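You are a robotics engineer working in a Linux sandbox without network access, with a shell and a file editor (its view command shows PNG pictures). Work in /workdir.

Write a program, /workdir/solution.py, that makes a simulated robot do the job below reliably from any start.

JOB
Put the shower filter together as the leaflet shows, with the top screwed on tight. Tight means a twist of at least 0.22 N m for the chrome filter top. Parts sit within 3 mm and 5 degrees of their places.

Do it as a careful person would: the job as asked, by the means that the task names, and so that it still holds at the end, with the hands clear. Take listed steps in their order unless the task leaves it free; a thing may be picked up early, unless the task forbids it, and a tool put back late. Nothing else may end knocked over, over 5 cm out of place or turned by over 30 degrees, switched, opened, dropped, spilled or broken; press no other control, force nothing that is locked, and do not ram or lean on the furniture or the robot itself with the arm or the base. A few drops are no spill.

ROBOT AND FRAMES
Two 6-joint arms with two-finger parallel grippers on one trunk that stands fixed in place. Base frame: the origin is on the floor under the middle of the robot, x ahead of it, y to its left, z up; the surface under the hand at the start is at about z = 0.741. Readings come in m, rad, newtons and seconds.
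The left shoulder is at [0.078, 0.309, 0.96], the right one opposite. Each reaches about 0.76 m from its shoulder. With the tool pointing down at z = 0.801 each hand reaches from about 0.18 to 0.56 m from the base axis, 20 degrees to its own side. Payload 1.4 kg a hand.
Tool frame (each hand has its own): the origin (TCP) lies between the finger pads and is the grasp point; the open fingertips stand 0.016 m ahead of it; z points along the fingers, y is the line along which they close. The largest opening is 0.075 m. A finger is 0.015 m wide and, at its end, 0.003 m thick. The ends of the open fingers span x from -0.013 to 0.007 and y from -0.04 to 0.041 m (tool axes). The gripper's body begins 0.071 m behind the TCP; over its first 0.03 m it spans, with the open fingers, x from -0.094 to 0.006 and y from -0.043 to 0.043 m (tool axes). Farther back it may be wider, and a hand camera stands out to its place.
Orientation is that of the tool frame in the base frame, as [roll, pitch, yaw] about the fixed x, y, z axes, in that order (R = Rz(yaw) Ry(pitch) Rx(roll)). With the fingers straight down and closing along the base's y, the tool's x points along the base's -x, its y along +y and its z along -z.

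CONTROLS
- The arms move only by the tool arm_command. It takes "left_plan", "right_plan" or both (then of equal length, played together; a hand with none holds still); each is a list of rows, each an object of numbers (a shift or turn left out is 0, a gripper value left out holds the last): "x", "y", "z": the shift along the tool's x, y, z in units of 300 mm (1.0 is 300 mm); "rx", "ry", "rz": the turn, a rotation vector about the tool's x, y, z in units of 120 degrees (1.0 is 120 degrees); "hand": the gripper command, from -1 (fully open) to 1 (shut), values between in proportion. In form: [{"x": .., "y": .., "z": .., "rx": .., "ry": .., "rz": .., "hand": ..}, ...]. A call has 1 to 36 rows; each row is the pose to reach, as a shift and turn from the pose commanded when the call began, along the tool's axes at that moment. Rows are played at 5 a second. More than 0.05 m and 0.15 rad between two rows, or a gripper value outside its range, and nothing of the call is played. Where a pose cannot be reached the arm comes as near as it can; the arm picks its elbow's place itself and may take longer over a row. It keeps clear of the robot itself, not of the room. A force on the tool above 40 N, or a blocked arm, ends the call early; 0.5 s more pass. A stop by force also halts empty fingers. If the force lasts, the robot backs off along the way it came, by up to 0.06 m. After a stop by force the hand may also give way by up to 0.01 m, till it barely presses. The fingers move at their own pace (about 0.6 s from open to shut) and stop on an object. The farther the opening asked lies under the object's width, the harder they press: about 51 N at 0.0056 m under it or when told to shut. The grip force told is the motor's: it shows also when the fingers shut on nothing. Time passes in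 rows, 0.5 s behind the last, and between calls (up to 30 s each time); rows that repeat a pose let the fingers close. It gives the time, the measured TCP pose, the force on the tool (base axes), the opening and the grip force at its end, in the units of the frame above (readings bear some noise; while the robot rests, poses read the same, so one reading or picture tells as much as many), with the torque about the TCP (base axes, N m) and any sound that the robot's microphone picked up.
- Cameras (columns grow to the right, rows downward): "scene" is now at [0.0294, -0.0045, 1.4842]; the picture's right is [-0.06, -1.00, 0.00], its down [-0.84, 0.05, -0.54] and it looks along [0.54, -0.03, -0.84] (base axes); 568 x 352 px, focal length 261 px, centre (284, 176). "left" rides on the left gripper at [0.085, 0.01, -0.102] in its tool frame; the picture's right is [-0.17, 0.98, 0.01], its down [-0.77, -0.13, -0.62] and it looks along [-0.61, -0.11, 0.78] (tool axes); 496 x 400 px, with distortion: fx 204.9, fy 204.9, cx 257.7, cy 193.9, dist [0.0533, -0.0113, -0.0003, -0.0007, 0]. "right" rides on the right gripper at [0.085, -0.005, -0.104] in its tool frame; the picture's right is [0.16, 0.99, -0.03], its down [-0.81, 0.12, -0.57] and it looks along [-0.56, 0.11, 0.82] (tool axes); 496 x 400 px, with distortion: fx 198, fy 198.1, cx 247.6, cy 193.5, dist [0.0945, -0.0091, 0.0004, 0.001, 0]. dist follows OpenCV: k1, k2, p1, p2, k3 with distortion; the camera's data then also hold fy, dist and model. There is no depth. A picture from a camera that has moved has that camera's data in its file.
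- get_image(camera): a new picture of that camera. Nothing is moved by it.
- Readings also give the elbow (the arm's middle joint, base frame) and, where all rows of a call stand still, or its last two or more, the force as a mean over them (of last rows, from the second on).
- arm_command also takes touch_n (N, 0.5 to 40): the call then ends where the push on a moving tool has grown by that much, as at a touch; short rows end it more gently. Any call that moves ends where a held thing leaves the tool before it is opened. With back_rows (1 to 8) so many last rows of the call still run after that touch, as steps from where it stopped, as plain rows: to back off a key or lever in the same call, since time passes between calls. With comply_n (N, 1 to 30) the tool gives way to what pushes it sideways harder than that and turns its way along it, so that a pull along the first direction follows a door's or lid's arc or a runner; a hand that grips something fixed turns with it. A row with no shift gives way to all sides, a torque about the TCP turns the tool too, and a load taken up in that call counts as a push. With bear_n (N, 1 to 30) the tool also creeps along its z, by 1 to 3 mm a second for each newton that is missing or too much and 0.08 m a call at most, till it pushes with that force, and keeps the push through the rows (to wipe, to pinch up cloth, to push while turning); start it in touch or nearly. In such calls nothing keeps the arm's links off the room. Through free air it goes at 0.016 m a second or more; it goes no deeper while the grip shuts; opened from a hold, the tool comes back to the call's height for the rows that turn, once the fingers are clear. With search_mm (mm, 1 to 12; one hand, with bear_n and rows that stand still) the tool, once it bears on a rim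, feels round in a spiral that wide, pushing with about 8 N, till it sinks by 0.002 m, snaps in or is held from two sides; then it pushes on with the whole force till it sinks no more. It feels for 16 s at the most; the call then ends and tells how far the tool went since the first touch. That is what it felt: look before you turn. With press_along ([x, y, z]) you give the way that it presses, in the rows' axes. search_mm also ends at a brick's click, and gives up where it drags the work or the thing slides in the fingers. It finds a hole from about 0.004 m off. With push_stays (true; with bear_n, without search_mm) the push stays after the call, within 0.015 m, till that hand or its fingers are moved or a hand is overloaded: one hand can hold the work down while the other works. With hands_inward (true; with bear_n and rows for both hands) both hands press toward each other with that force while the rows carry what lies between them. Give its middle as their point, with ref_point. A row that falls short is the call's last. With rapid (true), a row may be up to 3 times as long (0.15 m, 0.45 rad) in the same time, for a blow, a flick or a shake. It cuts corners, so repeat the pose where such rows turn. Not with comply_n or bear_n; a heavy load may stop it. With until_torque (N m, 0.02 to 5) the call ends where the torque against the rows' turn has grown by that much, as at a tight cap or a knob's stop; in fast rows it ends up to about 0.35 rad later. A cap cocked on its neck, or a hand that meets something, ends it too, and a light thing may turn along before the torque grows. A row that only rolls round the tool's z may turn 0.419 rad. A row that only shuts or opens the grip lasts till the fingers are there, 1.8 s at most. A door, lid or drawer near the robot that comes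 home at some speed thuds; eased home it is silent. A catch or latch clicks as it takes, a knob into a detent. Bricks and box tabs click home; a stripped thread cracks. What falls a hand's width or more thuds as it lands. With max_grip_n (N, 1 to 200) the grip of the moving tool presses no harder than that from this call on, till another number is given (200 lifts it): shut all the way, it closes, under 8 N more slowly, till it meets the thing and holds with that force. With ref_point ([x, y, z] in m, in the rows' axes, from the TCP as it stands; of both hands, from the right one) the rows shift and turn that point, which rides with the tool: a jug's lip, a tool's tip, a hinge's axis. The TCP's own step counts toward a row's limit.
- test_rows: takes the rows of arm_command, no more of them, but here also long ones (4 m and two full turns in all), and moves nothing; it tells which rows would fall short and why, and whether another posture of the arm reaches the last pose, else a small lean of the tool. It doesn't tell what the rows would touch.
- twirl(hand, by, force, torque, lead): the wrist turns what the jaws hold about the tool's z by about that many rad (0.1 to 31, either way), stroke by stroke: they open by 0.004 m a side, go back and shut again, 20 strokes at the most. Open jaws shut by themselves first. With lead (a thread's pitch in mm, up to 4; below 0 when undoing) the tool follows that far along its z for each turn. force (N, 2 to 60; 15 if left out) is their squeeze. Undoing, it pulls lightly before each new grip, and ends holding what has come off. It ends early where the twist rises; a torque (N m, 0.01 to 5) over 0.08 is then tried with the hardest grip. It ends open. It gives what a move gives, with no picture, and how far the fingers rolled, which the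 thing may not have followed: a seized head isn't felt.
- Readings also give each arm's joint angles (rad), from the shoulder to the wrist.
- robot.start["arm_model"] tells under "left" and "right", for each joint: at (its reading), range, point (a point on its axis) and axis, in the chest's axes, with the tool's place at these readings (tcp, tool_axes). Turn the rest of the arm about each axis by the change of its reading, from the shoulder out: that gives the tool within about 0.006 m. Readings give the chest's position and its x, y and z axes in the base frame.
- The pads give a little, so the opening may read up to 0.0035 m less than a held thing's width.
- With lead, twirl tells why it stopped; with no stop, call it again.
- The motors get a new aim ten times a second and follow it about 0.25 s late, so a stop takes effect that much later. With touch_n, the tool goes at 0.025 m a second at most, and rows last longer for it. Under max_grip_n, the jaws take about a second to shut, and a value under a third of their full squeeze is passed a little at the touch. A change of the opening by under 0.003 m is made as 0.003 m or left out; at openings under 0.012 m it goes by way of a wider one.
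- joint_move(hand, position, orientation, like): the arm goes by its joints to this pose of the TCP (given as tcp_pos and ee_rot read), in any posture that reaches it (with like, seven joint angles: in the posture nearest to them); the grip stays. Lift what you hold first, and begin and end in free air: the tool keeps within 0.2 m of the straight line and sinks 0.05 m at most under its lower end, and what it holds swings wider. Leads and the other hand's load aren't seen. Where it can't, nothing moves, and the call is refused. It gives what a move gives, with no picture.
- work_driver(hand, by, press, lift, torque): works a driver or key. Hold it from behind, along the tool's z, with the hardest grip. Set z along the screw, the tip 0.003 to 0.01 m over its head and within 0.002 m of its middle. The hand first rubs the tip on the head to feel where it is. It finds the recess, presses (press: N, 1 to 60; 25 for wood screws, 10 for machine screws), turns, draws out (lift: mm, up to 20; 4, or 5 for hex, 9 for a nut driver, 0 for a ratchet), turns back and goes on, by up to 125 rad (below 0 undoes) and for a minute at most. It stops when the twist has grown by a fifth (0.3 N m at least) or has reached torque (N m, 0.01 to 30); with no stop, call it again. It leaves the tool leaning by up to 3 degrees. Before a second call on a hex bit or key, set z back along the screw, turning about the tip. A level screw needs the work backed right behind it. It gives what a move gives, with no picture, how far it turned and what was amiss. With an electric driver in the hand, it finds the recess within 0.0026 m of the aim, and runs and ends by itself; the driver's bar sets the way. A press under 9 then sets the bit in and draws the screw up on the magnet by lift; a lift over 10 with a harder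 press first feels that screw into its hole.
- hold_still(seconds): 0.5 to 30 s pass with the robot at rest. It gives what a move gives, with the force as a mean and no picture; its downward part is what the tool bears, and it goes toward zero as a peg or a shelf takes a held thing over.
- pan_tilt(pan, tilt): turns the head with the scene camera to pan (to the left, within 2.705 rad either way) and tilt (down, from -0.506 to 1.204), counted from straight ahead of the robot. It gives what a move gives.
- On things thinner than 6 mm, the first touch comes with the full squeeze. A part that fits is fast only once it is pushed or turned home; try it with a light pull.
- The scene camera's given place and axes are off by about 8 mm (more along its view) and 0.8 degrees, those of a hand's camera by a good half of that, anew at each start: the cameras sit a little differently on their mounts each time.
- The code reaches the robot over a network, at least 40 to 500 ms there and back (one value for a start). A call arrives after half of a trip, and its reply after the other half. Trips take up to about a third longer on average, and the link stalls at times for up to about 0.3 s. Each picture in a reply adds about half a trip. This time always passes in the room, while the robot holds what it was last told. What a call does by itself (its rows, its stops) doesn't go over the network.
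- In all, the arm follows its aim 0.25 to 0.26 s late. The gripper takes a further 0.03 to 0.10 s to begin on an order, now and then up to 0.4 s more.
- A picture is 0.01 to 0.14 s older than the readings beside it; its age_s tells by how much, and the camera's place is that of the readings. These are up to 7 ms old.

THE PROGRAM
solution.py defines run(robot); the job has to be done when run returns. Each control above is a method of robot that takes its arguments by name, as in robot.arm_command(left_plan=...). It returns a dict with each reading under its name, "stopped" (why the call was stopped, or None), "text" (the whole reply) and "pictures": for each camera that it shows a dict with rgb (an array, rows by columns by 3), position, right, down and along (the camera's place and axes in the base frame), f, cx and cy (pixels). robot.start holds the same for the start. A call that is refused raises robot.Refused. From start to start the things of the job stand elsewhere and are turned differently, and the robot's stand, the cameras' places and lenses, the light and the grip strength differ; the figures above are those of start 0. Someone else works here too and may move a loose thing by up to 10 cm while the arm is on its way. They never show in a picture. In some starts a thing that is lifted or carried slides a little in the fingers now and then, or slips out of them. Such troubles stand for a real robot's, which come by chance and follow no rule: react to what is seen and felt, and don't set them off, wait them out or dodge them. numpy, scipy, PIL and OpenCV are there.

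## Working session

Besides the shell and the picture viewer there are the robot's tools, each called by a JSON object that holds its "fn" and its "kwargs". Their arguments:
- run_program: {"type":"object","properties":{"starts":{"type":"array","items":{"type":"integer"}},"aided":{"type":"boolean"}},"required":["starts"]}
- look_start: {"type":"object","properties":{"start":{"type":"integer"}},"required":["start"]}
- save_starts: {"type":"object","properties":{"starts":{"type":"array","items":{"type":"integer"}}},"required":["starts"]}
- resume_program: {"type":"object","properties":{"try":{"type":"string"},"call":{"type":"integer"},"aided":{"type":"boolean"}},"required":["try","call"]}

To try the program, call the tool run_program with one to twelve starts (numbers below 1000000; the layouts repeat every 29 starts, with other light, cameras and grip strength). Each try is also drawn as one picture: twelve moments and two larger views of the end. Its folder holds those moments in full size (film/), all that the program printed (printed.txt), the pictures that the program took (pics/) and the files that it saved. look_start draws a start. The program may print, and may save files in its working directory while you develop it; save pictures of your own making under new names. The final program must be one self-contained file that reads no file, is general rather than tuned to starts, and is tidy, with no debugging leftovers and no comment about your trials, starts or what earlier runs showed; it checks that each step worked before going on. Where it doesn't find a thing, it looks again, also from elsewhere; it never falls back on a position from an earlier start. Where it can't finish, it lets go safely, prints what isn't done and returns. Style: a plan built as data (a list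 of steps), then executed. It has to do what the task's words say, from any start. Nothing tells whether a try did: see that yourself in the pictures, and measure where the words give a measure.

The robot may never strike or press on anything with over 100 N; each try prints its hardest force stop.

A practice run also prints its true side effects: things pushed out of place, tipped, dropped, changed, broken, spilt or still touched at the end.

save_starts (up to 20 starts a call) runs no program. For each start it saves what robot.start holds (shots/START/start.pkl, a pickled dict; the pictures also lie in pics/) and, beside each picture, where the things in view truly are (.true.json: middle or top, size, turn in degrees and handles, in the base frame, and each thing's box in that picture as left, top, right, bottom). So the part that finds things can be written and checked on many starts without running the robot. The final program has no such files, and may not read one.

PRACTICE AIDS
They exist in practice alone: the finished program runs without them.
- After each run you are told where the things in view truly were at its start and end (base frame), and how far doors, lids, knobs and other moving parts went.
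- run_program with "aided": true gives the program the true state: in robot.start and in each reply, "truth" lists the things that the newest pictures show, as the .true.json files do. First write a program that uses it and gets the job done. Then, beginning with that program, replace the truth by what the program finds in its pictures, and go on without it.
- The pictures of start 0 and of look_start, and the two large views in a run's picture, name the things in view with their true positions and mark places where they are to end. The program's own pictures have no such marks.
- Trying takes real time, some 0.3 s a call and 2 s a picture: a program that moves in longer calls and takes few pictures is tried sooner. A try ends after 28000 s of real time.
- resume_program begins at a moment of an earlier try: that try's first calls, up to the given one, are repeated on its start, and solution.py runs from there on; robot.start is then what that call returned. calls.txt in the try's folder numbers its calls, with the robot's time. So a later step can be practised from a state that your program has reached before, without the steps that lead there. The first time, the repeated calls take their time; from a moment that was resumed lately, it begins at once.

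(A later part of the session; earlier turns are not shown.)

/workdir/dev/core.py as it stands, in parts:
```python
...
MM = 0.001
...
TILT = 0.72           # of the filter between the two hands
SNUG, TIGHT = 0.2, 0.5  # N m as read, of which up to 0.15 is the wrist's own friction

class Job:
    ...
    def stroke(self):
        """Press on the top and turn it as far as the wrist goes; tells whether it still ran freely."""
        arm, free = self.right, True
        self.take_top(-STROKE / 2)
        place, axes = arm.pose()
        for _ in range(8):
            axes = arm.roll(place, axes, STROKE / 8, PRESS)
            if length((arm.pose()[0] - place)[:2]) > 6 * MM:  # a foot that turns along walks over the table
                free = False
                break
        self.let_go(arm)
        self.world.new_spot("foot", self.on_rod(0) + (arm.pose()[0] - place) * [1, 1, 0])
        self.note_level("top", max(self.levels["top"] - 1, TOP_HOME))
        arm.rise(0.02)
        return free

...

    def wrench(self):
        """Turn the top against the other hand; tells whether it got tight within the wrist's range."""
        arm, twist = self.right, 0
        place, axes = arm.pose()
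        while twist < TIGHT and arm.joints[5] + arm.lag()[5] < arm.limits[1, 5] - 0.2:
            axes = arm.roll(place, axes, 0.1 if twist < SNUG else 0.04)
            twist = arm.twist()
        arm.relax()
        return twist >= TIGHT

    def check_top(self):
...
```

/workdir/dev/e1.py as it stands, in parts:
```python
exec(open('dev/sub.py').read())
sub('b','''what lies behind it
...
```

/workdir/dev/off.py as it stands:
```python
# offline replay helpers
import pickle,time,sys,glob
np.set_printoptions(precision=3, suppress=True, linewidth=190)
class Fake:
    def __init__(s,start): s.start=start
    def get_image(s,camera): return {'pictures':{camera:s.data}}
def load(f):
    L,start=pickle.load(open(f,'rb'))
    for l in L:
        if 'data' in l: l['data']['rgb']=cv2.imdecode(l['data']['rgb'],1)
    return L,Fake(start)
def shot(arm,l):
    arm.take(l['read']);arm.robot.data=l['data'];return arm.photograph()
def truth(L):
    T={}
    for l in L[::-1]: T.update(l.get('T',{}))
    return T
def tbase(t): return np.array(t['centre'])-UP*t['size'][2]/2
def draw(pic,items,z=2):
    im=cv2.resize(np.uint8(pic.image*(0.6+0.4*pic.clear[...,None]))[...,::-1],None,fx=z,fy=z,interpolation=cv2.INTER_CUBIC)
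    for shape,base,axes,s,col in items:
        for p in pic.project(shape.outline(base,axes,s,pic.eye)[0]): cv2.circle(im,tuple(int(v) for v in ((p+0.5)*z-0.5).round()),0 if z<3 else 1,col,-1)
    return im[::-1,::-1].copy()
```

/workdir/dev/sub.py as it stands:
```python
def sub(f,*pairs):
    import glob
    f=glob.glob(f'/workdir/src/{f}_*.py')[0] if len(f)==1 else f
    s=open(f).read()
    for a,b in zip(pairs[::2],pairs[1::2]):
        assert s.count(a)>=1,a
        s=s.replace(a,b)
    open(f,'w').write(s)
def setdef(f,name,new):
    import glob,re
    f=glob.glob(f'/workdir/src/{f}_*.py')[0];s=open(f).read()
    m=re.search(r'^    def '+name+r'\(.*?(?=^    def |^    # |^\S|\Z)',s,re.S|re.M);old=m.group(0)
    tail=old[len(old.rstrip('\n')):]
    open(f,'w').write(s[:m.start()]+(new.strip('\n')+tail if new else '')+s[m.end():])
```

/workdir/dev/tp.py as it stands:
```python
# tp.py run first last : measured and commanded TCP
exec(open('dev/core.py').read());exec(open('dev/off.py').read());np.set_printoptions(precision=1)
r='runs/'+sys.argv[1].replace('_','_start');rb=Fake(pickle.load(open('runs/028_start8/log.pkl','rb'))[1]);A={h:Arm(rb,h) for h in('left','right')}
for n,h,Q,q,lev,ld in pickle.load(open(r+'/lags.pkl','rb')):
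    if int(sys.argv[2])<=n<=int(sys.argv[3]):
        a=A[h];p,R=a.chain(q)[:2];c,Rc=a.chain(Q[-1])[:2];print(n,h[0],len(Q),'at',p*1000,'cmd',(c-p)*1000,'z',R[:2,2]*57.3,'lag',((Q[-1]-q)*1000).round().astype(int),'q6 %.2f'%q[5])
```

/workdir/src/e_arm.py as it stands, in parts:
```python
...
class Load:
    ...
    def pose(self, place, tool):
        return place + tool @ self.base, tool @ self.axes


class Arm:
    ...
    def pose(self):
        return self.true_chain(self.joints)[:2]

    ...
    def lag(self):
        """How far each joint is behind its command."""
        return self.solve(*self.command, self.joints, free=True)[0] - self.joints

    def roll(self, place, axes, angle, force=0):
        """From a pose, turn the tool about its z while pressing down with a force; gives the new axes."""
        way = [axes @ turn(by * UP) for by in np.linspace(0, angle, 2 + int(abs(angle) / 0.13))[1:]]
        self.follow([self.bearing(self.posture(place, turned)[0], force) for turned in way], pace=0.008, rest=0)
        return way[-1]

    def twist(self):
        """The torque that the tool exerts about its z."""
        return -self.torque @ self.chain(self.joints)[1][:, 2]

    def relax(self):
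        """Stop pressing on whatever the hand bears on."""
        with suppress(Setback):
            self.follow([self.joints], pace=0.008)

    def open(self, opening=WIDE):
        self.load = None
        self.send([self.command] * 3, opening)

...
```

View /workdir/runs/030_start8/film.png

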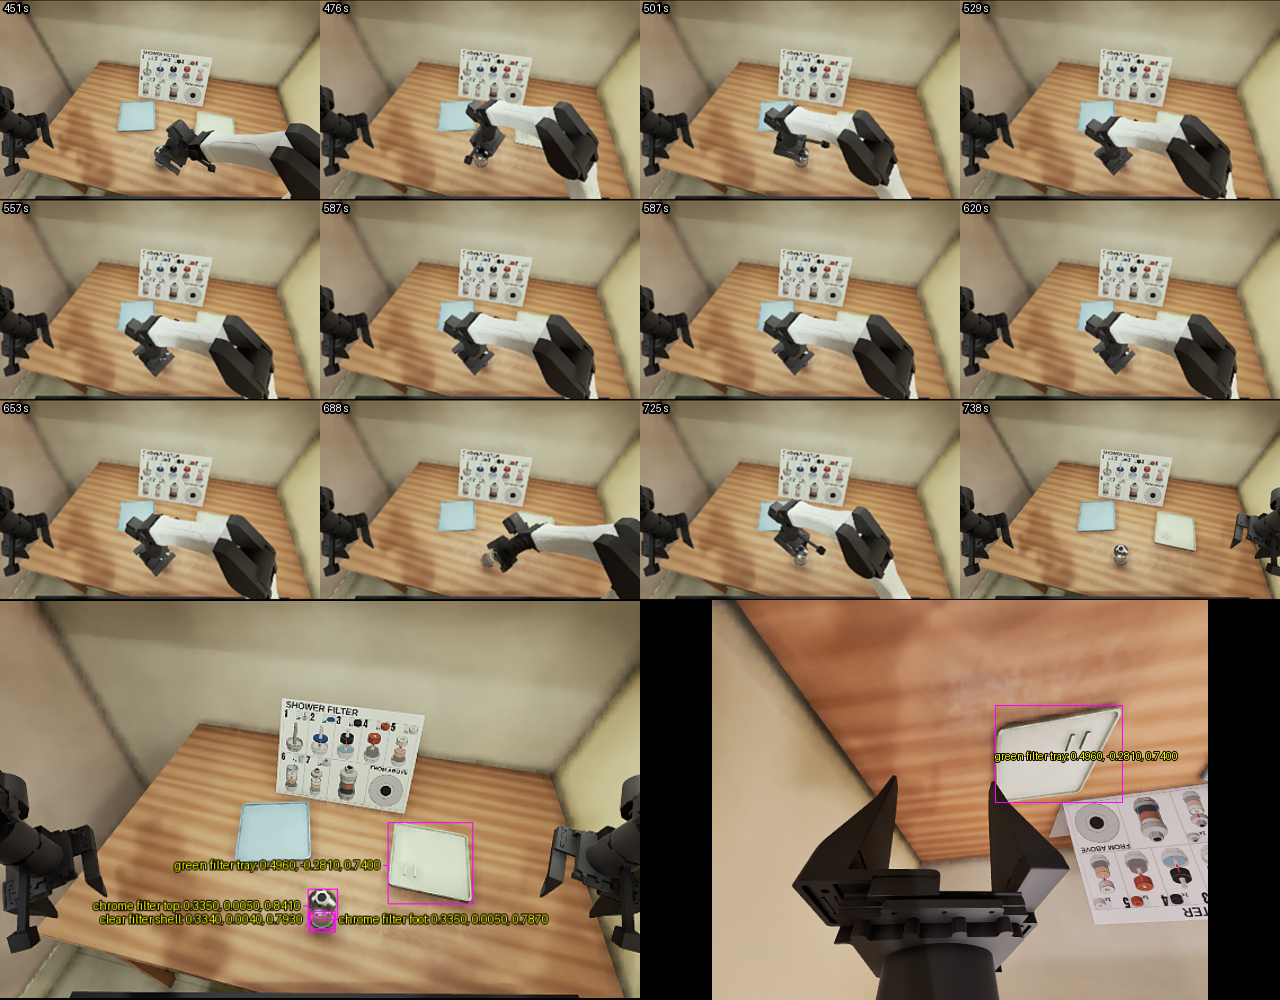

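```bash
cd /workdir && cat > /tmp/e.py <<'E'
exec(open('dev/sub.py').read())
setdef('g','wrench','''    def wrench(self):
        """Turn the top against the other hand; tells whether it got tight within the wrist's range."""
        arm, twists = self.right, [0, 0]
        place, axes = arm.pose()
        while min(twists) < TIGHT and arm.joints[5] + arm.lag()[5] < arm.limits[1, 5] - 0.2:
            axes = arm.roll(place, axes, max(TIGHT + 0.1 - twists[1], 0) / WRISTS_STIFFNESS)
            twists = [twists[1], arm.twist()]
        arm.relax()
        return min(twists) >= TIGHT
''')
sub('g','> 6 * MM:  # a foot','> 9 * MM:  # a foot','''SNUG, TIGHT = 0.2, 0.5  # N m as read, of which up to 0.15 is the wrist's own friction''','''TIGHT = 0.5           # N m as read, of which up to 0.15 is the wrist's own friction
WRISTS_STIFFNESS = 6  # N m / rad, one hand against the other''')
E
python3 /tmp/e.py; sed -n '/STEP put on the shell/,$p' runs/028_start5/trace.txt | cut -c1-200 | head -60
```

```text
222 STEP put on the shell clock 379 real 419
222 pick shell
225 look r she85 s1.048
226 reach [-0.4 2.2 -0.] [-0.3 1.8 -4.]
227 look r she79 s1.048
229 reach [-1.8 0.2 -3.9] [-1.9 2. -7.4]
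232 reach [0.9 -0.1 2.6] [-2.1 2.1 -4.6]
233 look r she95 s1.048
235 shut 55.4 21.7
236 rise [-1.5 -1.3 17.9]
237 look r she109 s1.048 L[6.7 0.6 30.9] op55.4 t1.6/T1
239 align
241 gap she102 sta137 sta123 she76 see [-3.2 -2.2 124.9] L[6.6 0.9 31.1] op55.4 t0.4/T0 est [-1.3 -0.2 127.2] true [-2. 0. 125.5] ft0
244 gap she93 sta131 sta119 she80 see [0.7 5.8 101.] L[6.6 1. 31.1] op55.4 t0.4/T1 est [1.1 4. 102.6] true [0. 4. 101.5] ft0
247 gap she90 sta130 sta119 she84 see [-3. -3.7 96.2] L[6.6 0.9 31.1] op55.4 t0.4/T1 est [0.1 -1.5 99.7] true [-1. -1. 99.5] ft0
250 gap she100 sta131 sta119 she83 see [3.3 3.7 100.3] L[6.5 1. 31.1] op55.4 t0.5/T1 est [3.6 2.5 102.1] true [2. 3. 101.5] ft0
253 gap she94 sta136 sta115 she79 see [-1. -4.3 99.6] L[6.6 0.9 31.1] op55.4 t0.5/T1 est [1.6 -1.9 100.2] true [0. -2. 99.5] ft0
256 gap she94 sta131 sta127 she71 see [-0.4 3.3 94.6] L[6.6 0.9 31.1] op55.4 t0.4/T1 est [0.6 3.2 98.7] true [-1. 3. 98.5] ft0
259 gap she96 sta131 sta119 she71 see [0.4 -2.5 101.] L[6.6 0.9 31.1] op55.4 t0.4/T1 est [2.3 -1.1 101.9] true [1. -1. 101.5] ft0
262 gap she91 sta136 sta123 she81 see [0.6 -0.2 93.8] L[6.6 0.9 31.1] op55.4 t0.3/T1 est [1.8 0.6 98.3] true [1. 0. 97.5] ft0
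265 gap she66 she66 sta128 sta120 she109 see [0.4 -0.4 90.5] L[6.6 0.9 31.1] op55.4 t0.3/T1 est [2.4 1.1 90.5] true [1. 1. 90.5] ft0
266 rise [-1. -0.5 19.4]
266 align
268 gap she99 sta132 sta118 she65 see [0.1 -0.7 108.8] L[6.6 0.9 31.1] op55.4 t0.2/T0 est [1.1 -0.1 109.9] true [0. 0. 108.5] ft0
271 gap she95 sta131 sta119 she64 see [-0.5 0. 99.] L[6.6 0.9 31.1] op55.4 t0.4/T1 est [1.6 1.3 100.5] true [0. 1. 99.5] ft0
274 gap she62 she63 sta125 sta126 she111 see [0.3 0.6 88.] L[6.5 0.9 31.1] op55.4 t0.5/T1 est [2. 2.1 87.] true [1. 2. 86.5] ft0
274 threaded True
274 lower
275 reach [-0.1 -0.1 0.1] [0.7 -1. -4.4]
276 reach [-0.7 0.4 0.6] [0.1 -0.7 -3.9]
277 reach [-0.3 0.1 -0.1] [-0.2 -0.6 -4.]
278 reach [0.4 0.1 -1.4] [0.2 -0.5 -5.2]
279 reach [-0.1 0.1 1.] [0.1 -0.4 -4.3]
280 reach [0.6 0.6 -0.1] [0.6 0.1 -4.4]
282 inspect foot
285 look r sta101 s1.050
285 level shell 27.3 seat 24.8 she[0. 1. 26.] t0 y120.0 foo[315. -3. 746.] t0 y160.0
285 STEP put on the top clock 476 real 541
285 pick top
287 look r top90 s1.051
289 reach [-2.9 -1.9 -0.7] [1.8 -3.5 -1.3]
290 look r top99 s1.051
292 reach [-3.8 1.8 -4.1] [-1.4 -2. -4.8]
293 reach [-0.4 0.9 -0.1] [-1.7 -1.3 -4.9]
294 look r top92 s1.051
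296 shut 0.0 9.8
296 SETBACK the right fingers didn't get the hold they should
296 recover
298 pick top
300 MOVED top [0.469, -0.27, 0.772] [0.668, -0.225, 0.77] t 128
300 look r top0 top23 s1.051
300 SETBACK the top is no longer where it was top[353. -222. -13.] t128 y86.0
300 recover
302 inspect foot
304 look r sta90 s1.051
304 level top None seat 92.0 top[353. -222. -13.] t128 y86.0 foo[315. -3. 746.] t0 y160.0
304 pick top
306 look r top48 s1.052
308 look r top32 s1.052
310 look r top67 s1.052
```

```bash
cd /workdir && export OMP_NUM_THREADS=1 OPENBLAS_NUM_THREADS=1 && cat dev/show.py dev/tt.py; grep -E "^ *29[2-9]" runs/028_start5/calls.txt | cut -c1-200; python3 dev/tp.py 028_5 288 298;  python3 dev/tt.py 028_5 top 287 290 294 300; sed -n '/STEP put on the shell/,/STEP run/p' runs/028_start2/trace.txt | cut -c1-170 | grep -v reach
```

```text
# show.py run  n[:name] ...   : pictures with fitted outlines (cropped on name)
import sys,pickle,cv2,numpy as np,glob
L=None;ims=[];cols=3;sz=500
for a in sys.argv[1:]:
    if a.startswith('c='): cols=int(a[2:]);continue
    if a.startswith('s='): sz=int(a[2:]);continue
    if '_' in a: L={l['n']:l for l in pickle.load(open(glob.glob(f"runs/{a.replace('_','_start')}/log.pkl")[0],'rb'))[0]};continue
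    n,_,name=a.partition(':');l=L[min(L,key=lambda k:abs(k-int(n)))];n=str(l["n"]);im=cv2.imdecode(l['data']['rgb'],1)[...,::-1];F=l.get('fits',[])
    c=np.array(im.shape[1::-1])/2;w=im.shape[1]
    if name:
        px=np.vstack([[f for f in F if f['name'].startswith(k)][0]['px'] for k in name.split('+')]);c=(px.max(0)+px.min(0))/2;w=(px.max(0)-px.min(0)).max()*1.35
    k=sz/w*(1 if l['cam']=='scene' else -1);h=sz if name else int(sz*0.81);M=np.array([[k,0,sz/2-k*c[0]],[0,k,h/2-k*c[1]]])
    im=cv2.warpAffine(im,M,(sz,h),flags=cv2.INTER_CUBIC)
    for f in F:
        for q in f['px']@M[:,:2].T+M[:,2]: cv2.circle(im,tuple(int(v) for v in q.round()),int(abs(k)>2),(0,255,0) if f['merit']>0.55 else (0,0,255),-1)
    cv2.putText(im,n,(3,14),0,0.5,(0,0,0),3);cv2.putText(im,n,(3,14),0,0.5,(0,255,255),1);ims.append(im)
H=max(i.shape[0] for i in ims);ims=[cv2.copyMakeBorder(i,0,H-i.shape[0],0,0,0) for i in ims];cols=min(cols,len(ims))
while len(ims)%cols: ims.append(ims[0]*0)
cv2.imwrite('view/a.png',np.vstack([np.hstack(ims[i:i+cols]) for i in range(0,len(ims),cols)]))
# tt.py run name n...: truth relative to the foot
import sys,pickle,numpy as np
np.set_printoptions(precision=1,suppress=True)
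L={l['n']:l for l in pickle.load(open(f"runs/{sys.argv[1].replace('_','_start')}/log.pkl",'rb'))[0]}
for n in sys.argv[3:]:
    l=L[min(L,key=lambda k:abs(k-int(n)))];T=l['T'];t=T[sys.argv[2]];h=l['cam']
    print(l['n'],t['centre'],'t',t['tilt'],t['size'],'foot',T['foot']['centre'],T['foot']['tilt'],T['foot']['foot_top_z'],'tcp',l['read'][h+'_tcp_pos'],l['read'][h+'_wrist_force'],[(f['name'][:3],round(f['merit'],2)) for f in l.get('fits',[])])
292 488.3 s arm_command
293 489.7 s arm_command
294 489.9 s get_image
295 495.5 s arm_command
296 496.6 s arm_command
297 497.8 s arm_command
298 499.5 s arm_command
299 502.1 s arm_command
288 r 7 at [ 459.8 -270.1  811.8] cmd [ 5.1 -2.3 -0.1] z [18.2  2.9] lag [ -4  13 -20   2   7   5] q6 -0.00
289 r 2 at [ 467.8 -270.5  816.4] cmd [ 1.4 -3.8 -1.4] z [19.   2.9] lag [ -8  13 -17  13   4   0] q6 -0.00
291 r 3 at [ 467.8 -270.5  816.4] cmd [ 1.4 -3.8 -1.4] z [19.   2.9] lag [ -8  13 -17  13   4   0] q6 -0.00
292 r 6 at [ 469.4 -274.2  781.9] cmd [-1.9 -1.7 -5.4] z [19.1  2.7] lag [-2 13  3 -6  3 -4] q6 -0.00
293 r 3 at [ 465.7 -273.5  771.9] cmd [-1.8 -1.1 -4.9] z [19.   2.7] lag [-1 11  3 -7  4  0] q6 -0.00
295 r 5 at [ 465.9 -275.7  771.4] cmd [-2.   1.1 -4.4] z [19.1  2.2] lag [ 1 11  2 -4 -6  0] q6 -0.00
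296 r 2 at [ 465.9 -275.7  771.4] cmd [-2.   1.1 -4.4] z [19.1  2.2] lag [ 1 11  2 -4 -6  0] q6 -0.00
297 r 2 at [ 466.  -276.2  771.5] cmd [-0.1  0.5 -0.1] z [19.1  2. ] lag [ 0  1 -1  1 -3  1] q6 -0.00
298 r 3 at [ 466.  -276.2  771.5] cmd [-0.1  0.5 -0.1] z [19.1  2. ] lag [ 0  1 -1  1 -3  1] q6 -0.00
287 [0.469, -0.27, 0.772] t 0 [0.063, 0.063, 0.039] foot [0.315, -0.003, 0.802] 0 [0.746, 0.857] tcp [0.4323, -0.2689, 0.8444] [-2.4, -0.5, -0.1] [('top', np.float64(0.91))]
290 [0.469, -0.27, 0.772] t 0 [0.063, 0.063, 0.039] foot [0.315, -0.003, 0.802] 0 [0.746, 0.857] tcp [0.4676, -0.2706, 0.8163] [-2.8, -0.1, 0.2] [('top', np.float64(0.99))]
294 [0.469, -0.27, 0.772] t 0 [0.063, 0.063, 0.039] foot [0.315, -0.003, 0.802] 0 [0.746, 0.857] tcp [0.4655, -0.2736, 0.7718] [-1.0, -0.5, 2.0] [('top', np.float64(0.92))]
300 [0.668, -0.225, 0.77] t 128 [0.063, 0.063, 0.039] foot [0.315, -0.003, 0.802] 0 [0.746, 0.857] tcp [0.4378, -0.277, 0.8391] [2.7, 0.0, 0.1] [('top', np.float64(0.0)), ('top', np.float64(0.24))]
222 STEP put on the shell clock 407 real 431
222 pick shell
225 MOVED shell [0.475, -0.344, 0.775] [0.483, -0.259, 0.775] t 0
225 look r she15 she95 s0.941
225 SETBACK the shell is no longer where it was she[160. -258. 6.] t0 y21.0
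225 recover
227 pick shell
229 look r she62 s0.941
232 look r she105 s0.941
236 look r she94 s0.941
238 shut 49.5 21.1
239 rise [0.8 -0.9 20.7]
240 look r she75 she84 s0.941 L[7.9 0.6 31.8] op49.5 t0.6/T0
242 align
244 gap she99 sta136 sta123 she103 see [-4.6 -2. 117.4] L[7.8 0.5 31.7] op49.5 t0.5/T0 est [-3.6 -2.2 118.7] true [-4. -2. 117.5] ft0
247 gap she84 she90 sta122 sta112 she100 see [-1.4 2. 88.] L[7.7 0.4 31.7] op49.5 t0.7/T1 est [0.2 1.6 89.7] true [-1. 1. 88.5] ft0
250 gap she88 sta123 sta110 she104 see [0.7 1. 89.6] L[7.7 0.3 31.6] op49.5 t0.5/T1 est [1.5 0.2 90.7] true [0. 0. 89.5] ft0
253 gap she90 sta121 sta113 she107 see [-0.4 1.3 88.8] L[7.7 0.2 31.6] op49.5 t0.4/T1 est [1.1 1. 89.2] true [0. 1. 88.5] ft0
256 gap she90 sta124 sta111 she109 see [1.4 0.4 89.3] L[7.7 0.2 31.6] op49.5 t0.6/T1 est [2.2 -0.1 89.3] true [1. -1. 88.5] ft0
259 gap she89 sta121 sta109 she106 see [-1.3 -1.4 85.8] L[8. 0.2 31.6] op49.5 t0.0/T1 est [0.7 -0.5 88.] true [0. -1. 86.5] ft0
262 gap she88 sta121 sta112 she108 see [0.5 2.7 90.7] L[7.7 0.1 31.6] op49.5 t0.6/T1 est [1.5 2.2 90.8] true [0. 2. 89.5] ft0
265 gap she79 sta118 sta107 she108 see [-1.3 -3.5 84.5] L[7.4 0.1 31.7] op49.3 t1.1/T1 est [1.4 -1.4 86.5] true [-1. -3. 85.5] ft0
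268 gap she61 she75 sta115 sta120 she2 see [13.6 13.3 74.1] L[-7.3 0.2 41.3] op49.0 t4.3/T1 est [13.6 13.4 75.1] true [0. -2. 77.5] ft0
269 rise [-0.1 0.6 19.9]
269 align
271 gap she79 sta127 sta113 she25 see [16.7 17.8 96.1] L[-7.4 0.3 41.4] op49.0 t4.7/T1 est [13.6 13.8 94.9] true [0. -2. 96.5] ft0
274 gap she65 she71 sta123 sta117 she57 see [-3.9 -1.8 84.9] L[-7.2 0.5 41.4] op49.0 t1.3/T2 est [1.1 2.6 90.2] true [-11. -11. 93.5] ft0
277 gap she69 sta129 sta115 she55 see [-2.2 -4.3 83.5] L[-7.1 0.6 41.4] op49.0 t0.4/T3 est [2.6 0.8 91.] true [-9. -13. 94.5] ft0
280 gap she67 sta132 sta118 she22 see [3.8 5.4 96.2] L[-7. 0.7 41.4] op49.0 t0.3/T3 est [4.1 5.1 96.6] true [-8. -7. 100.5] ft0
283 gap she68 sta128 sta116 she57 see [-2.8 -3.3 83.6] L[-6.9 0.7 41.5] op49.0 t0.7/T2 est [1.7 0.9 89.7] true [-10. -12. 93.5] ft0
286 gap she68 sta130 sta115 she19 see [3.5 4.7 94.4] L[-7. 0.8 41.4] op49.0 t0.7/T2 est [3.5 4.3 94.7] true [-8. -9. 98.5] ft0
289 gap she65 sta129 sta115 she59 see [-2.4 -2.6 84.] L[-6.7 0.8 41.4] op49.0 t0.6/T2 est [0.8 0.7 88.] true [-10. -13. 91.5] ft0
292 gap she63 sta128 sta114 she51 see [-2. -1.8 84.] L[-6.8 0.9 41.4] op49.0 t0.5/T2 est [2.6 2.9 91.4] true [-7. -9. 95.5] ft0
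295 gap she64 sta125 sta111 she43 see [-1.4 -1.6 83.5] L[-6.8 0.9 41.4] op49.0 t0.6/T2 est [4.1 3.9 83.7] true [-7. -10. 87.5] ft0
296 rise [0.5 -0.4 20.8]
296 align
298 gap she66 sta138 sta117 she58 see [-5.7 -6.6 107.9] L[-6.7 0.9 41.4] op49.0 t0.4/T2 est [3.9 3.7 104.3] true [-7. -10. 107.5] ft0
301 gap she62 sta122 sta111 she20 see [10.5 10.4 85.1] L[-6.5 0.9 41.4] op49.0 t0.2/T2 est [9.9 9.7 85.4] true [-1. -4. 89.5] ft0
304 gap she61 sta130 sta116 she62 see [-1.8 -1.8 83.9] L[-6.7 0.9 41.3] op49.0 t1.0/T1 est [1. 0.8 88.9] true [-10. -13. 92.5] ft0
307 gap she69 sta132 sta116 she50 see [-1.7 -0.6 84.8] L[-7. 0.9 41.3] op49.0 t1.0/T1 est [2. 3.3 93.7] true [-9. -10. 97.5] ft0
310 gap she67 sta130 sta118 she13 see [3.1 5.3 96.5] L[-7.1 0.9 41.3] op49.0 t0.5/T2 est [2.8 4.5 96.8] true [-8. -8. 100.5] ft0
313 gap she62 sta128 sta119 she59 see [-1.3 -0.8 84.6] L[-7. 0.9 41.3] op49.0 t0.8/T2 est [0.6 0.8 89.9] true [-11. -13. 93.5] ft0
316 gap she66 sta130 sta118 she54 see [-0.3 -1.1 84.2] L[-6.9 1. 41.3] op49.0 t0.3/T2 est [1.6 0.9 92.5] true [-9. -12. 96.5] ft0
319 gap she62 sta134 sta118 she8 see [2.6 3.6 97.6] L[-7.2 0.9 41.3] op49.0 t0.9/T2 est [2.5 3. 97.5] true [-9. -10. 101.5] ft0
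322 gap she65 sta124 sta110 she23 see [5.8 6.5 80.8] L[-7.2 0.9 41.3] op49.0 t1.6/T1 est [6.2 6.8 81.2] true [-6. -8. 84.5] ft0
323 rise [0.7 0.1 20.8]
323 align
325 gap she68 sta138 sta120 she52 see [-4.1 -4.8 105.8] L[-7.2 0.9 41.4] op49.0 t1.9/T1 est [6.3 6.7 101.9] true [-6. -8. 104.5] ft0
328 gap she60 sta122 sta110 she22 see [10.4 12. 82.5] L[-7.4 0.9 41.4] op49.0 t0.5/T3 est [9.8 11.3 83.] true [-2. -2. 86.5] ft0
331 gap she63 sta130 sta119 she52 see [-0.9 -0.4 84.6] L[-7.3 0.9 41.4] op49.0 t1.0/T2 est [1. 1.6 91.9] true [-11. -12. 95.5] ft0
334 gap she60 sta134 sta116 she43 see [-0.7 -1.3 84.8] L[-7. 0.9 41.4] op49.0 t0.1/T2 est [2.2 1.6 94.7] true [-9. -11. 98.5] ft0
337 gap she61 sta133 sta118 she26 see [-4.5 -4.5 105.6] L[-7.3 0.8 41.4] op49.0 t1.0/T2 est [3.7 4.2 99.] true [-8. -9. 102.5] ft0
340 gap she63 sta121 sta107 she19 see [8.7 10.1 80.8] L[-7.3 0.8 41.4] op49.0 t0.8/T2 est [8.4 9.5 81.3] true [-3. -3. 85.5] ft0
343 gap she65 sta131 sta118 she53 see [-0.6 -0.5 84.4] L[-7.1 0.8 41.4] op49.0 t0.5/T2 est [0.7 0.5 88.8] true [-11. -13. 92.5] ft0
346 gap she67 sta131 sta116 she39 see [-0.7 -0.9 84.7] L[-7.1 0.7 41.4] op49.0 t0.6/T2 est [0.5 0.6 92.7] true [-10. -12. 97.5] ft0
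349 gap she59 she64 sta120 sta116 she51 see [0.4 -1. 83.8] L[-7.2 0.7 41.4] op49.0 t0.7/T2 est [2.3 0.5 84.] true [-10. -12. 87.5] ft0
350 rise [0.7 -0.4 21.8]
350 SETBACK the shell won't go on she[-10. -12. 87.] t2 y60.0
350 recover
354 align
356 gap she60 sta136 sta115 she79 see [-11.6 -14.5 119.] L[-7.1 0.7 41.4] op49.0 t0.9/T3 est [-1.3 -3.2 114.9] true [-12. -15. 118.5] ft0
359 gap she58 sta126 sta111 she26 see [10.2 13.1 91.6] L[-7.2 0.7 41.3] op49.0 t0.4/T2 est [10.7 12.9 84.7] true [-1. 0. 88.5] ft0
362 gap she62 sta121 sta114 she45 see [-0.8 -0. 84.4] L[-7.1 0.7 41.4] op49.0 t0.5/T2 est [1.5 1.4 82.6] true [-10. -11. 86.5] ft0
365 gap she61 sta124 sta116 she64 see [0.3 -0.5 84.] L[-7.2 0.7 41.3] op49.0 t0.5/T2 est [2.4 1.4 87.4] true [-7. -10. 91.5] ft0
368 gap she62 sta128 sta116 she39 see [0.5 2.3 84.8] L[-7.1 0.7 41.3] op49.0 t0.3/T2 est [0.9 2.3 91.3] true [-9. -9. 95.5] ft0
371 gap she63 sta130 sta116 she45 see [-6.8 -8.5 89.7] L[-7.1 0.8 41.3] op49.0 t0.3/T2 est [1.5 0.3 96.] true [-8. -10. 100.5] ft0
374 gap she66 sta134 sta114 she25 see [12.4 13.8 85.4] L[-7.2 0.8 41.3] op49.0 t0.4/T2 est [8.7 9.5 94.9] true [-1. -2. 99.5] ft0
377 gap she67 sta128 sta118 she51 see [-13.3 -16.3 102.9] L[-7.2 1. 41.4] op49.0 t0.6/T2 est [-2.8 -5. 98.3] true [-13. -17. 102.5] ft0
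380 gap she60 sta117 sta113 she50 see [0.2 -1.3 83.4] L[-7.4 0.9 41.4] op49.0 t2.1/T1 est [3.4 2.4 80.3] true [-9. -12. 84.5] ft0
381 rise [-0. -0.4 21.5]
381 align
383 gap she66 sta132 sta117 she52 see [-2.8 -4.7 107.1] L[-7.9 0.8 41.3] op49.0 t2.9/T1 est [3.2 2.1 102.2] true [-9. -12. 104.5] ft0
386 gap she55 she64 sta121 sta108 she11 see [2.9 4.2 83.5] L[-3.6 0.7 39.1] op49.0 t11.0/T3 est [2.9 4.4 84.] true [-6. -5. 87.5] ft0
389 gap she58 sta127 sta115 she50 see [-2. -1. 83.6] L[-3.6 0.7 39.2] op49.0 t0.4/T9 est [0.4 0.6 87.8] true [-12. -14. 88.5] ft0
392 gap she82 sta129 sta116 she42 see [1.4 2. 84.2] L[-3.4 0.6 39.4] op49.0 t0.2/T9 est [2.9 2.7 92.9] true [-10. -12. 94.5] ft0
395 gap she72 sta129 sta116 she10 see [0.4 0.4 97.7] L[-3.4 0.6 39.5] op49.0 t0.5/T9 est [0.8 -0.2 97.9] true [-12. -14. 99.5] ft0
398 gap she65 she81 sta126 sta118 she50 see [-2.2 -0.5 83.9] L[-7.3 0.8 40.4] op49.0 t2.8/T9 est [1.6 2.8 89.7] true [-14. -14. 90.5] ft0
401 gap she55 she86 sta126 sta116 she35 see [-1.2 -2.2 83.4] L[-2.2 0.7 44.4] op49.0 t3.1/T6 est [3.3 2. 88.5] true [-9. -12. 95.5] ft0
404 gap she71 she105 sta131 sta118 she73 see [-7.3 -6.4 102.6] L[8.6 0.6 30.5] op49.0 t3.4/T3 est [-6.5 -6.5 102.6] true [-8. -8. 101.5] ft0
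407 gap she70 she74 sta119 sta107 she44 see [-1.6 -1.1 83.] L[8.5 0.5 30.6] op49.0 t5.2/T5 est [-1.5 -1.5 83.2] true [-3. -3. 82.5] ft0
408 rise [0.1 -0.3 20.6]
408 align
410 gap she90 sta136 sta116 she67 see [-3.3 -3.1 107.6] L[8.7 0.5 30.6] op49.0 t5.2/T5 est [-1.8 -1.9 103.5] true [-4. -4. 101.5] ft0
413 gap she71 she74 sta121 sta113 she85 see [1. -0.4 82.7] L[8.8 0.4 30.5] op49.0 t0.4/T1 est [1.8 0.7 84.4] true [1. 1. 83.5] ft0
416 gap she90 sta127 sta113 she80 see [1.8 0.7 91.4] L[9.1 0.4 30.4] op49.0 t0.3/T1 est [1.2 0.7 91.] true [1. 1. 89.5] ft0
419 gap she84 sta124 sta112 she70 see [-0.5 -0.2 83.8] L[9. 0.4 30.5] op49.0 t0.4/T1 est [-0.6 -0.1 87.5] true [-1. 0. 86.5] ft0
422 gap she83 sta128 sta111 she76 see [-1.3 -1.6 92.2] L[10.4 0.4 29.9] op49.3 t2.0/T4 est [-0.3 -0.5 92.7] true [0. 1. 91.5] ft0
425 gap she92 sta126 sta114 she88 see [0.3 1.2 84.4] L[10.9 0.4 29.7] op49.3 t0.8/T2 est [0. 1. 88.8] true [0. 2. 87.5] ft0
428 gap she97 sta128 sta112 she78 see [0.3 1.4 92.3] L[11.1 0.3 29.7] op49.3 t0.2/T1 est [-0.3 0.5 92.5] true [0. 1. 91.5] ft0
431 gap she98 sta125 sta113 she76 see [0.2 -0.3 90.7] L[11.2 0.2 29.7] op49.3 t0.3/T1 est [-0.2 -0. 90.6] true [0. 1. 89.5] ft0
434 gap she66 she66 sta119 sta119 she79 see [0.6 -0.5 74.6] L[11.2 0.2 29.6] op49.3 t0.2/T1 est [0.7 -0.5 75.5] true [0. 0. 74.5] ft0
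434 threaded True
434 lower
441 inspect foot
444 look r sta105 s0.947
444 level shell 23.8 seat 24.8 she[1. 0. 23.] t0 y60.0 foo[314. -10. 738.] t0 y-158.0
444 STEP put on the top clock 755 real 1000
444 pick top
446 look r top106 s0.947
449 look r top99 s0.947
453 look r top106 s0.947
455 shut 55.8 26.4
456 > stopped in row 6 (right hand): the held thing left the tool; the commanded pose is now the measured one
456 SETBACK the top slipped out of the fingers top[64. -280. 6.] t0 y121.0
456 recover
458 inspect foot
460 look r sta83 s0.947
460 level top None seat 92.0 top[61. -281. 6.] t0 y121.0 foo[314. -10. 738.] t0 y-158.0
460 pick top
462 look r top38 s0.947
464 look r top121 s0.947
466 look r top100 s0.947
469 look r top99 s0.947
473 look r top110 s0.946
475 shut 55.8 20.1
476 rise [0. -0.5 20.6]
477 look r top112 s0.946 L[3.8 0.5 20.] op55.8 t0.9/T0
479 align
481 gap top5 top111 sta104 sta104 top81 see [-7.2 -8. 113.8] L[5. 0.4 24.] op55.5 t0.7/T1 est [-3.7 -5.1 112.5] true [-5. -7. 114.5] ft0
484 gap top108 sta110 sta99 top63 see [-1.3 1.7 100.4] L[5.1 0.4 24.] op55.5 t0.3/T1 est [2.4 2.7 99.9] true [0. 2. 101.5] ft0
487 gap top108 sta110 sta100 top67 see [0.3 0.6 101.9] L[5.2 0.3 24.] op55.5 t0.3/T1 est [3.5 1.9 102.2] true [1. 1. 104.5] ft0
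490 gap top113 sta111 sta99 top60 see [-0.5 -0. 88.3] L[5.2 0.3 23.9] op55.5 t0.5/T1 est [2.1 1.8 91.8] true [1. 1. 93.5] ft0
490 threaded True
490 lower
493 inspect foot
496 look r sta102 s0.946
496 level top 91.0 seat 92.0 top[0. 0. 86.] t0 y165.0 foo[314. -10. 738.] t0 y-158.0
496 STEP run the top down its thread clock 854 real 1098
```

```bash
cd /workdir && export OMP_NUM_THREADS=1 OPENBLAS_NUM_THREADS=1 && python3 dev/show.py c=3 s=480 028_5 290 294 300 028_2 453 473 477
```

```text
(no output)
```

View /workdir/view/a.png

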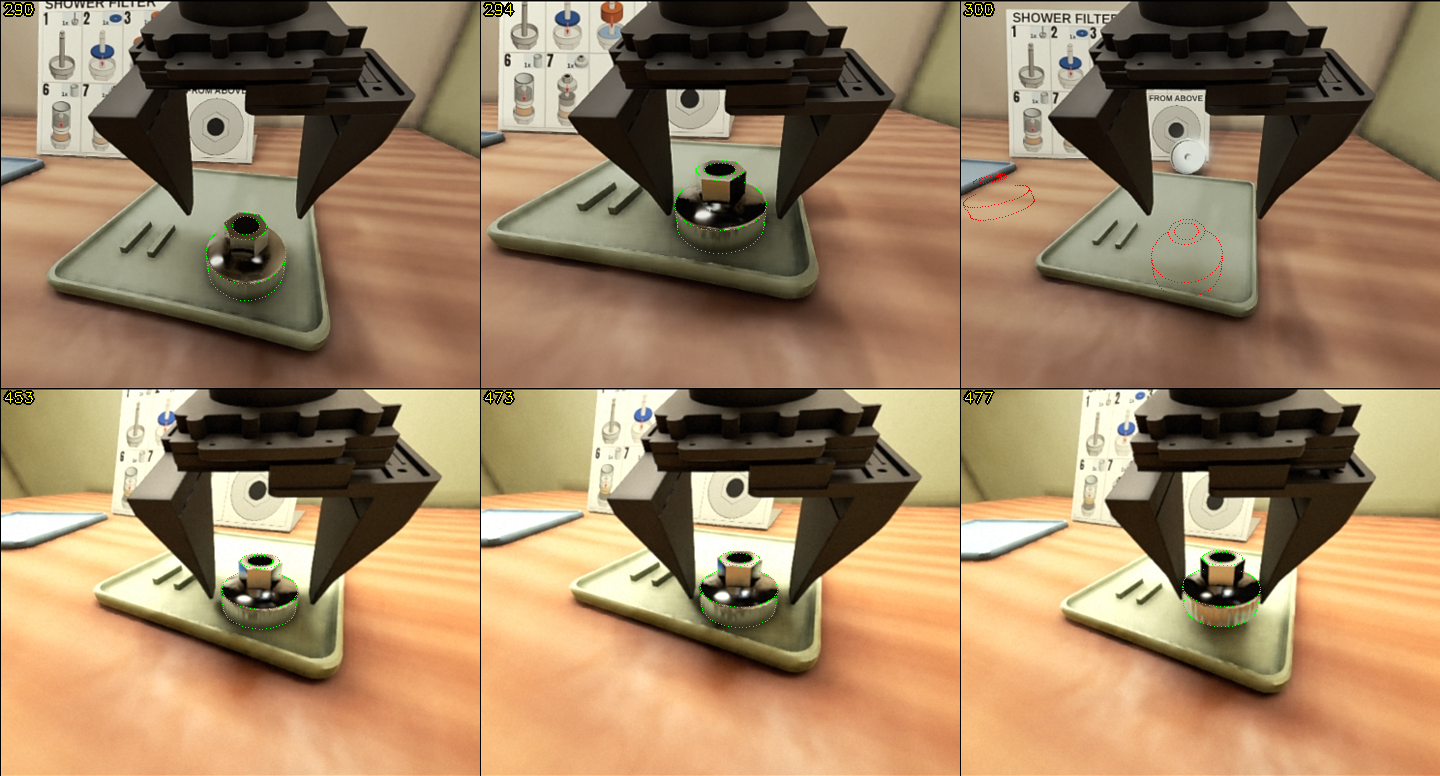

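```bash
cd /workdir && cat > solution.py <<'E'
def run(robot):
    def say(r):
        p=robot.get_image(camera='right')
        print(r['clock'],r['right_opening'],r['right_finger_force'],r['right_tcp_pos'],[(t['centre'],t['tilt']) for t in p['truth'] if 'top' in t['name']])
    say(robot.start)
    say(robot.arm_command(right_plan=[{'hand':1}]*5,max_grip_n=25))
    say(robot.arm_command(right_plan=[{}]*2))
E
```

```text
(no output)
```

{"fn": "resume_program", "kwargs": {"try": "028_start5", "call": 294, "aided": true}}

```text
start 5: the program ran to its end; ended at 495 s after 5 calls; force stops 0; side effects: filter top is still touched; picture: runs/031_start5/film.png
truly, at the start (base frame, m): chrome filter foot middle [0.461, -0.041, 0.802], turned 144.0 degrees; blue sealing washer middle [0.478, -0.175, 0.762], turned -119.0 degrees; mineral cartridge middle [0.49, 0.13, 0.764], turned 82.0 degrees; cotton cartridge middle [0.569, 0.12, 0.764], turned -80.0 degrees; carbon cartridge middle [0.577, 0.193, 0.764], turned -118.0 degrees; clear filter shell middle [0.581, -0.208, 0.788], turned 82.0 degrees; chrome filter top middle [0.469, -0.27, 0.772], turned 117.0 degrees; green filter tray middle [0.524, -0.232, 0.753], turned -95.0 degrees
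truly, at the end (base frame, m): chrome filter foot middle [0.315, -0.003, 0.802], turned 160.0 degrees; blue sealing washer middle [0.315, -0.003, 0.769], turned -74.0 degrees; mineral cartridge middle [0.315, -0.003, 0.783], turned 54.0 degrees; cotton cartridge middle [0.315, -0.002, 0.806], turned -121.0 degrees; carbon cartridge middle [0.315, -0.002, 0.829], turned -154.0 degrees; clear filter shell middle [0.315, -0.002, 0.807], turned 120.0 degrees; chrome filter top middle [0.47, -0.272, 0.772], turned 117.0 degrees; green filter tray middle [0.525, -0.232, 0.753], turned -95.0 degrees; filter leaflet middle [0.768, -0.053, 0.873], turned -89.0 degrees; blue cartridge tray middle [0.536, 0.186, 0.753], turned -92.0 degrees
489.9 0.0751 0.0 [0.4655, -0.2739, 0.7717] [([0.469, -0.27, 0.772], 0)]
492.8 0.0621 22.4 [0.4654, -0.2732, 0.7714] [([0.47, -0.272, 0.772], 0)]
494.3 0.0621 22.2 [0.4654, -0.2732, 0.7714] [([0.47, -0.272, 0.772], 0)]
```

```bash
cd /workdir && cat > solution.py <<'E'
import time
def run(robot):
    def say(r):
        p=robot.get_image(camera='right')
        print(r['clock'],r['right_opening'],r['right_finger_force'],r['right_tcp_pos'],[(t['centre'],t['tilt'],t['yaw']) for t in p['truth'] if 'top' in t['name']])
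    time.sleep(2.7)
    say(robot.start)
    for k in range(8):
        say(robot.arm_command(right_plan=[{'hand':1}]*5,max_grip_n=25))
        robot.arm_command(right_plan=[{'hand':-1}]*3+[{'y':(-1)**k*0.007/0.3}]*2)
E
grep -E "^ *(23[3-6]|45[3-6]) " runs/028_start5/calls.txt runs/028_start2/calls.txt
```

```text
runs/028_start5/calls.txt:233 400.2 s get_image
runs/028_start5/calls.txt:234 403.1 s arm_command
runs/028_start5/calls.txt:235 404.3 s arm_command
runs/028_start5/calls.txt:236 406.4 s arm_command
runs/028_start2/calls.txt:233 431.5 s arm_command
runs/028_start2/calls.txt:234 433.8 s arm_command
runs/028_start2/calls.txt:235 435.3 s arm_command
runs/028_start2/calls.txt:236 435.7 s get_image
runs/028_start2/calls.txt:453 770.9 s get_image
runs/028_start2/calls.txt:454 774.2 s arm_command
runs/028_start2/calls.txt:455 775.5 s arm_command
runs/028_start2/calls.txt:456 778.1 s arm_command
```

{"fn": "resume_program", "kwargs": {"try": "028_start5", "call": 294, "aided": true}}

```text
start 5: the program ran to its end; ended at 555 s after 25 calls; force stops 0; side effects: none; picture: runs/032_start5/film.png
truly, at the start (base frame, m): chrome filter foot middle [0.461, -0.041, 0.802], turned 144.0 degrees; blue sealing washer middle [0.478, -0.175, 0.762], turned -119.0 degrees; mineral cartridge middle [0.49, 0.13, 0.764], turned 82.0 degrees; cotton cartridge middle [0.569, 0.12, 0.764], turned -80.0 degrees; carbon cartridge middle [0.577, 0.193, 0.764], turned -118.0 degrees; clear filter shell middle [0.581, -0.208, 0.788], turned 82.0 degrees; chrome filter top middle [0.469, -0.27, 0.772], turned 117.0 degrees; green filter tray middle [0.524, -0.232, 0.753], turned -95.0 degrees
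truly, at the end (base frame, m): chrome filter foot middle [0.315, -0.003, 0.802], turned 160.0 degrees; blue sealing washer middle [0.315, -0.003, 0.769], turned -74.0 degrees; carbon cartridge middle [0.315, -0.002, 0.829], turned -154.0 degrees; clear filter shell middle [0.315, -0.002, 0.807], turned 120.0 degrees; chrome filter top middle [0.679, -0.219, 0.77], turned 109.0 degrees; green filter tray middle [0.523, -0.23, 0.753], turned -95.0 degrees; filter leaflet middle [0.78, -0.048, 0.873], turned -85.0 degrees; blue cartridge tray middle [0.536, 0.186, 0.753], turned -92.0 degrees
489.9 0.0751 0.1 [0.4654, -0.2737, 0.7715] [([0.469, -0.27, 0.772], 0, 117.0)]
498.3 0.0 9.6 [0.4654, -0.2757, 0.7709] [([0.679, -0.219, 0.77], 128, 109.0)]
506.0 0.0 10.0 [0.4647, -0.2685, 0.7703] [([0.679, -0.219, 0.77], 128, 109.0)]
513.9 0.0 2.9 [0.4648, -0.2731, 0.7703] [([0.679, -0.219, 0.77], 128, 109.0)]
521.5 0.0 9.2 [0.4648, -0.2694, 0.7702] [([0.679, -0.219, 0.77], 128, 109.0)]
529.2 0.0 10.1 [0.4648, -0.2723, 0.7703] [([0.679, -0.219, 0.77], 128, 109.0)]
536.9 0.0 7.3 [0.4645, -0.2682, 0.7702] [([0.679, -0.219, 0.77], 128, 109.0)]
544.7 0.0 15.4 [0.4647, -0.2713, 0.7702] [([0.679, -0.219, 0.77], 128, 109.0)]
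552.4 0.0 7.1 [0.4645, -0.2681, 0.7703] [([0.679, -0.219, 0.77], 128, 109.0)]
```

```bash
cd /workdir && cat runs/032_start5/calls.txt | tail -26 | head -5; cat > solution.py <<'E'
import time
def run(robot):
    def say(r):
        p=robot.get_image(camera='right')
        print(r['clock'],r['right_opening'],r['right_finger_force'],r['right_tcp_pos'],[(t['centre'],t['tilt'],t['yaw']) for t in p['truth'] if 'top' in t['name']],[l for l in r['text'].split('\n') if not l.startswith(('left','right','clock','chest','head'))])
    time.sleep(2.7)
    robot.get_image(camera='right')
    for w in (70,66,62,58,54,0):
        say(robot.arm_command(right_plan=[{'hand':1-2*w/75}]*3,max_grip_n=25))
    for k in range(8):
        robot.arm_command(right_plan=[{'hand':-1}]*3+[{'y':(-1)**k*0.007/0.3}]*2)
        r=robot.arm_command(right_plan=[{'hand':1}]*5,max_grip_n=25);say(r)
        if r['right_opening']<0.01: break
E
```

```text
294 489.9 s get_image
295 493.0 s get_image
296 498.3 s arm_command
297 498.6 s get_image
298 500.8 s arm_command
```

{"fn": "resume_program", "kwargs": {"try": "028_start5", "call": 294, "aided": true}}

```text
start 5: the program ran to its end; ended at 543 s after 37 calls; force stops 0; side effects: filter top is still touched; picture: runs/033_start5/film.png
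truly, at the start (base frame, m): chrome filter foot middle [0.461, -0.041, 0.802], turned 144.0 degrees; blue sealing washer middle [0.478, -0.175, 0.762], turned -119.0 degrees; mineral cartridge middle [0.49, 0.13, 0.764], turned 82.0 degrees; cotton cartridge middle [0.569, 0.12, 0.764], turned -80.0 degrees; carbon cartridge middle [0.577, 0.193, 0.764], turned -118.0 degrees; clear filter shell middle [0.581, -0.208, 0.788], turned 82.0 degrees; chrome filter top middle [0.469, -0.27, 0.772], turned 117.0 degrees; green filter tray middle [0.524, -0.232, 0.753], turned -95.0 degrees
truly, at the end (base frame, m): chrome filter foot middle [0.315, -0.003, 0.802], turned 160.0 degrees; blue sealing washer middle [0.315, -0.003, 0.769], turned -74.0 degrees; carbon cartridge middle [0.315, -0.002, 0.829], turned -154.0 degrees; clear filter shell middle [0.315, -0.002, 0.807], turned 120.0 degrees; chrome filter top middle [0.47, -0.271, 0.772], turned 120.0 degrees; green filter tray middle [0.525, -0.232, 0.753], turned -95.0 degrees; filter leaflet middle [0.768, -0.053, 0.873], turned -89.0 degrees; blue cartridge tray middle [0.536, 0.186, 0.753], turned -92.0 degrees
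494.5 0.0711 0.0 [0.4654, -0.2737, 0.7715] [([0.469, -0.27, 0.772], 0, 117.0)] []
496.4 0.0661 0.6 [0.4654, -0.2736, 0.7716] [([0.469, -0.271, 0.772], 0, 117.0)] []
498.2 0.0618 53.3 [0.4655, -0.2735, 0.7715] [([0.47, -0.272, 0.772], 0, 117.0)] []
499.9 0.0621 24.4 [0.4655, -0.2732, 0.7715] [([0.47, -0.272, 0.772], 0, 117.0)] []
501.6 0.0621 24.9 [0.4655, -0.2732, 0.7715] [([0.47, -0.272, 0.772], 0, 117.0)] []
503.3 0.0621 24.4 [0.4655, -0.2732, 0.7715] [([0.47, -0.272, 0.772], 0, 117.0)] []
508.1 0.0621 22.7 [0.4645, -0.2688, 0.7704] [([0.469, -0.269, 0.772], 0, 118.0)] []
513.4 0.0621 22.2 [0.4656, -0.2731, 0.7704] [([0.47, -0.271, 0.772], 0, 118.0)] []
518.1 0.0621 22.2 [0.4656, -0.2689, 0.7701] [([0.469, -0.269, 0.772], 0, 118.0)] []
522.8 0.0621 22.0 [0.4657, -0.2728, 0.7704] [([0.47, -0.271, 0.772], 0, 119.0)] []
527.6 0.0621 22.3 [0.4644, -0.2688, 0.7698] [([0.47, -0.269, 0.772], 0, 119.0)] []
532.5 0.0621 23.0 [0.4646, -0.2727, 0.7695] [([0.47, -0.271, 0.772], 0, 120.0)] []
537.4 0.0621 22.9 [0.4643, -0.2698, 0.7695] [([0.47, -0.27, 0.772], 0, 120.0)] []
542.3 0.0621 22.1 [0.4646, -0.2728, 0.7695] [([0.47, -0.271, 0.772], 0, 120.0)] []
```

```bash
cd /workdir && cat > solution.py <<'E'
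import time,numpy as np
def run(robot):
    def say(r):
        p=robot.get_image(camera='right')
        t=[t for t in p['truth'] if 'top' in t['name']][0]
        print(r['right_opening'],r['right_finger_force'],(np.subtract(r['right_tcp_pos'],t['centre'])*1000).round(1),t['centre'],t['tilt'],t['yaw'])
    def step(d): return {'x':-d*0.94/300,'z':d*0.34/300}
    for d in [3]+[2]*4+[-11]+[-2]*9:
        robot.arm_command(right_plan=[{'hand':-1}]*3+[step(d)]*2)
        r=robot.arm_command(right_plan=[{'hand':1}]*5,max_grip_n=25);say(r)
        if r['right_opening']<0.01: break
E
```

```text
(no output)
```

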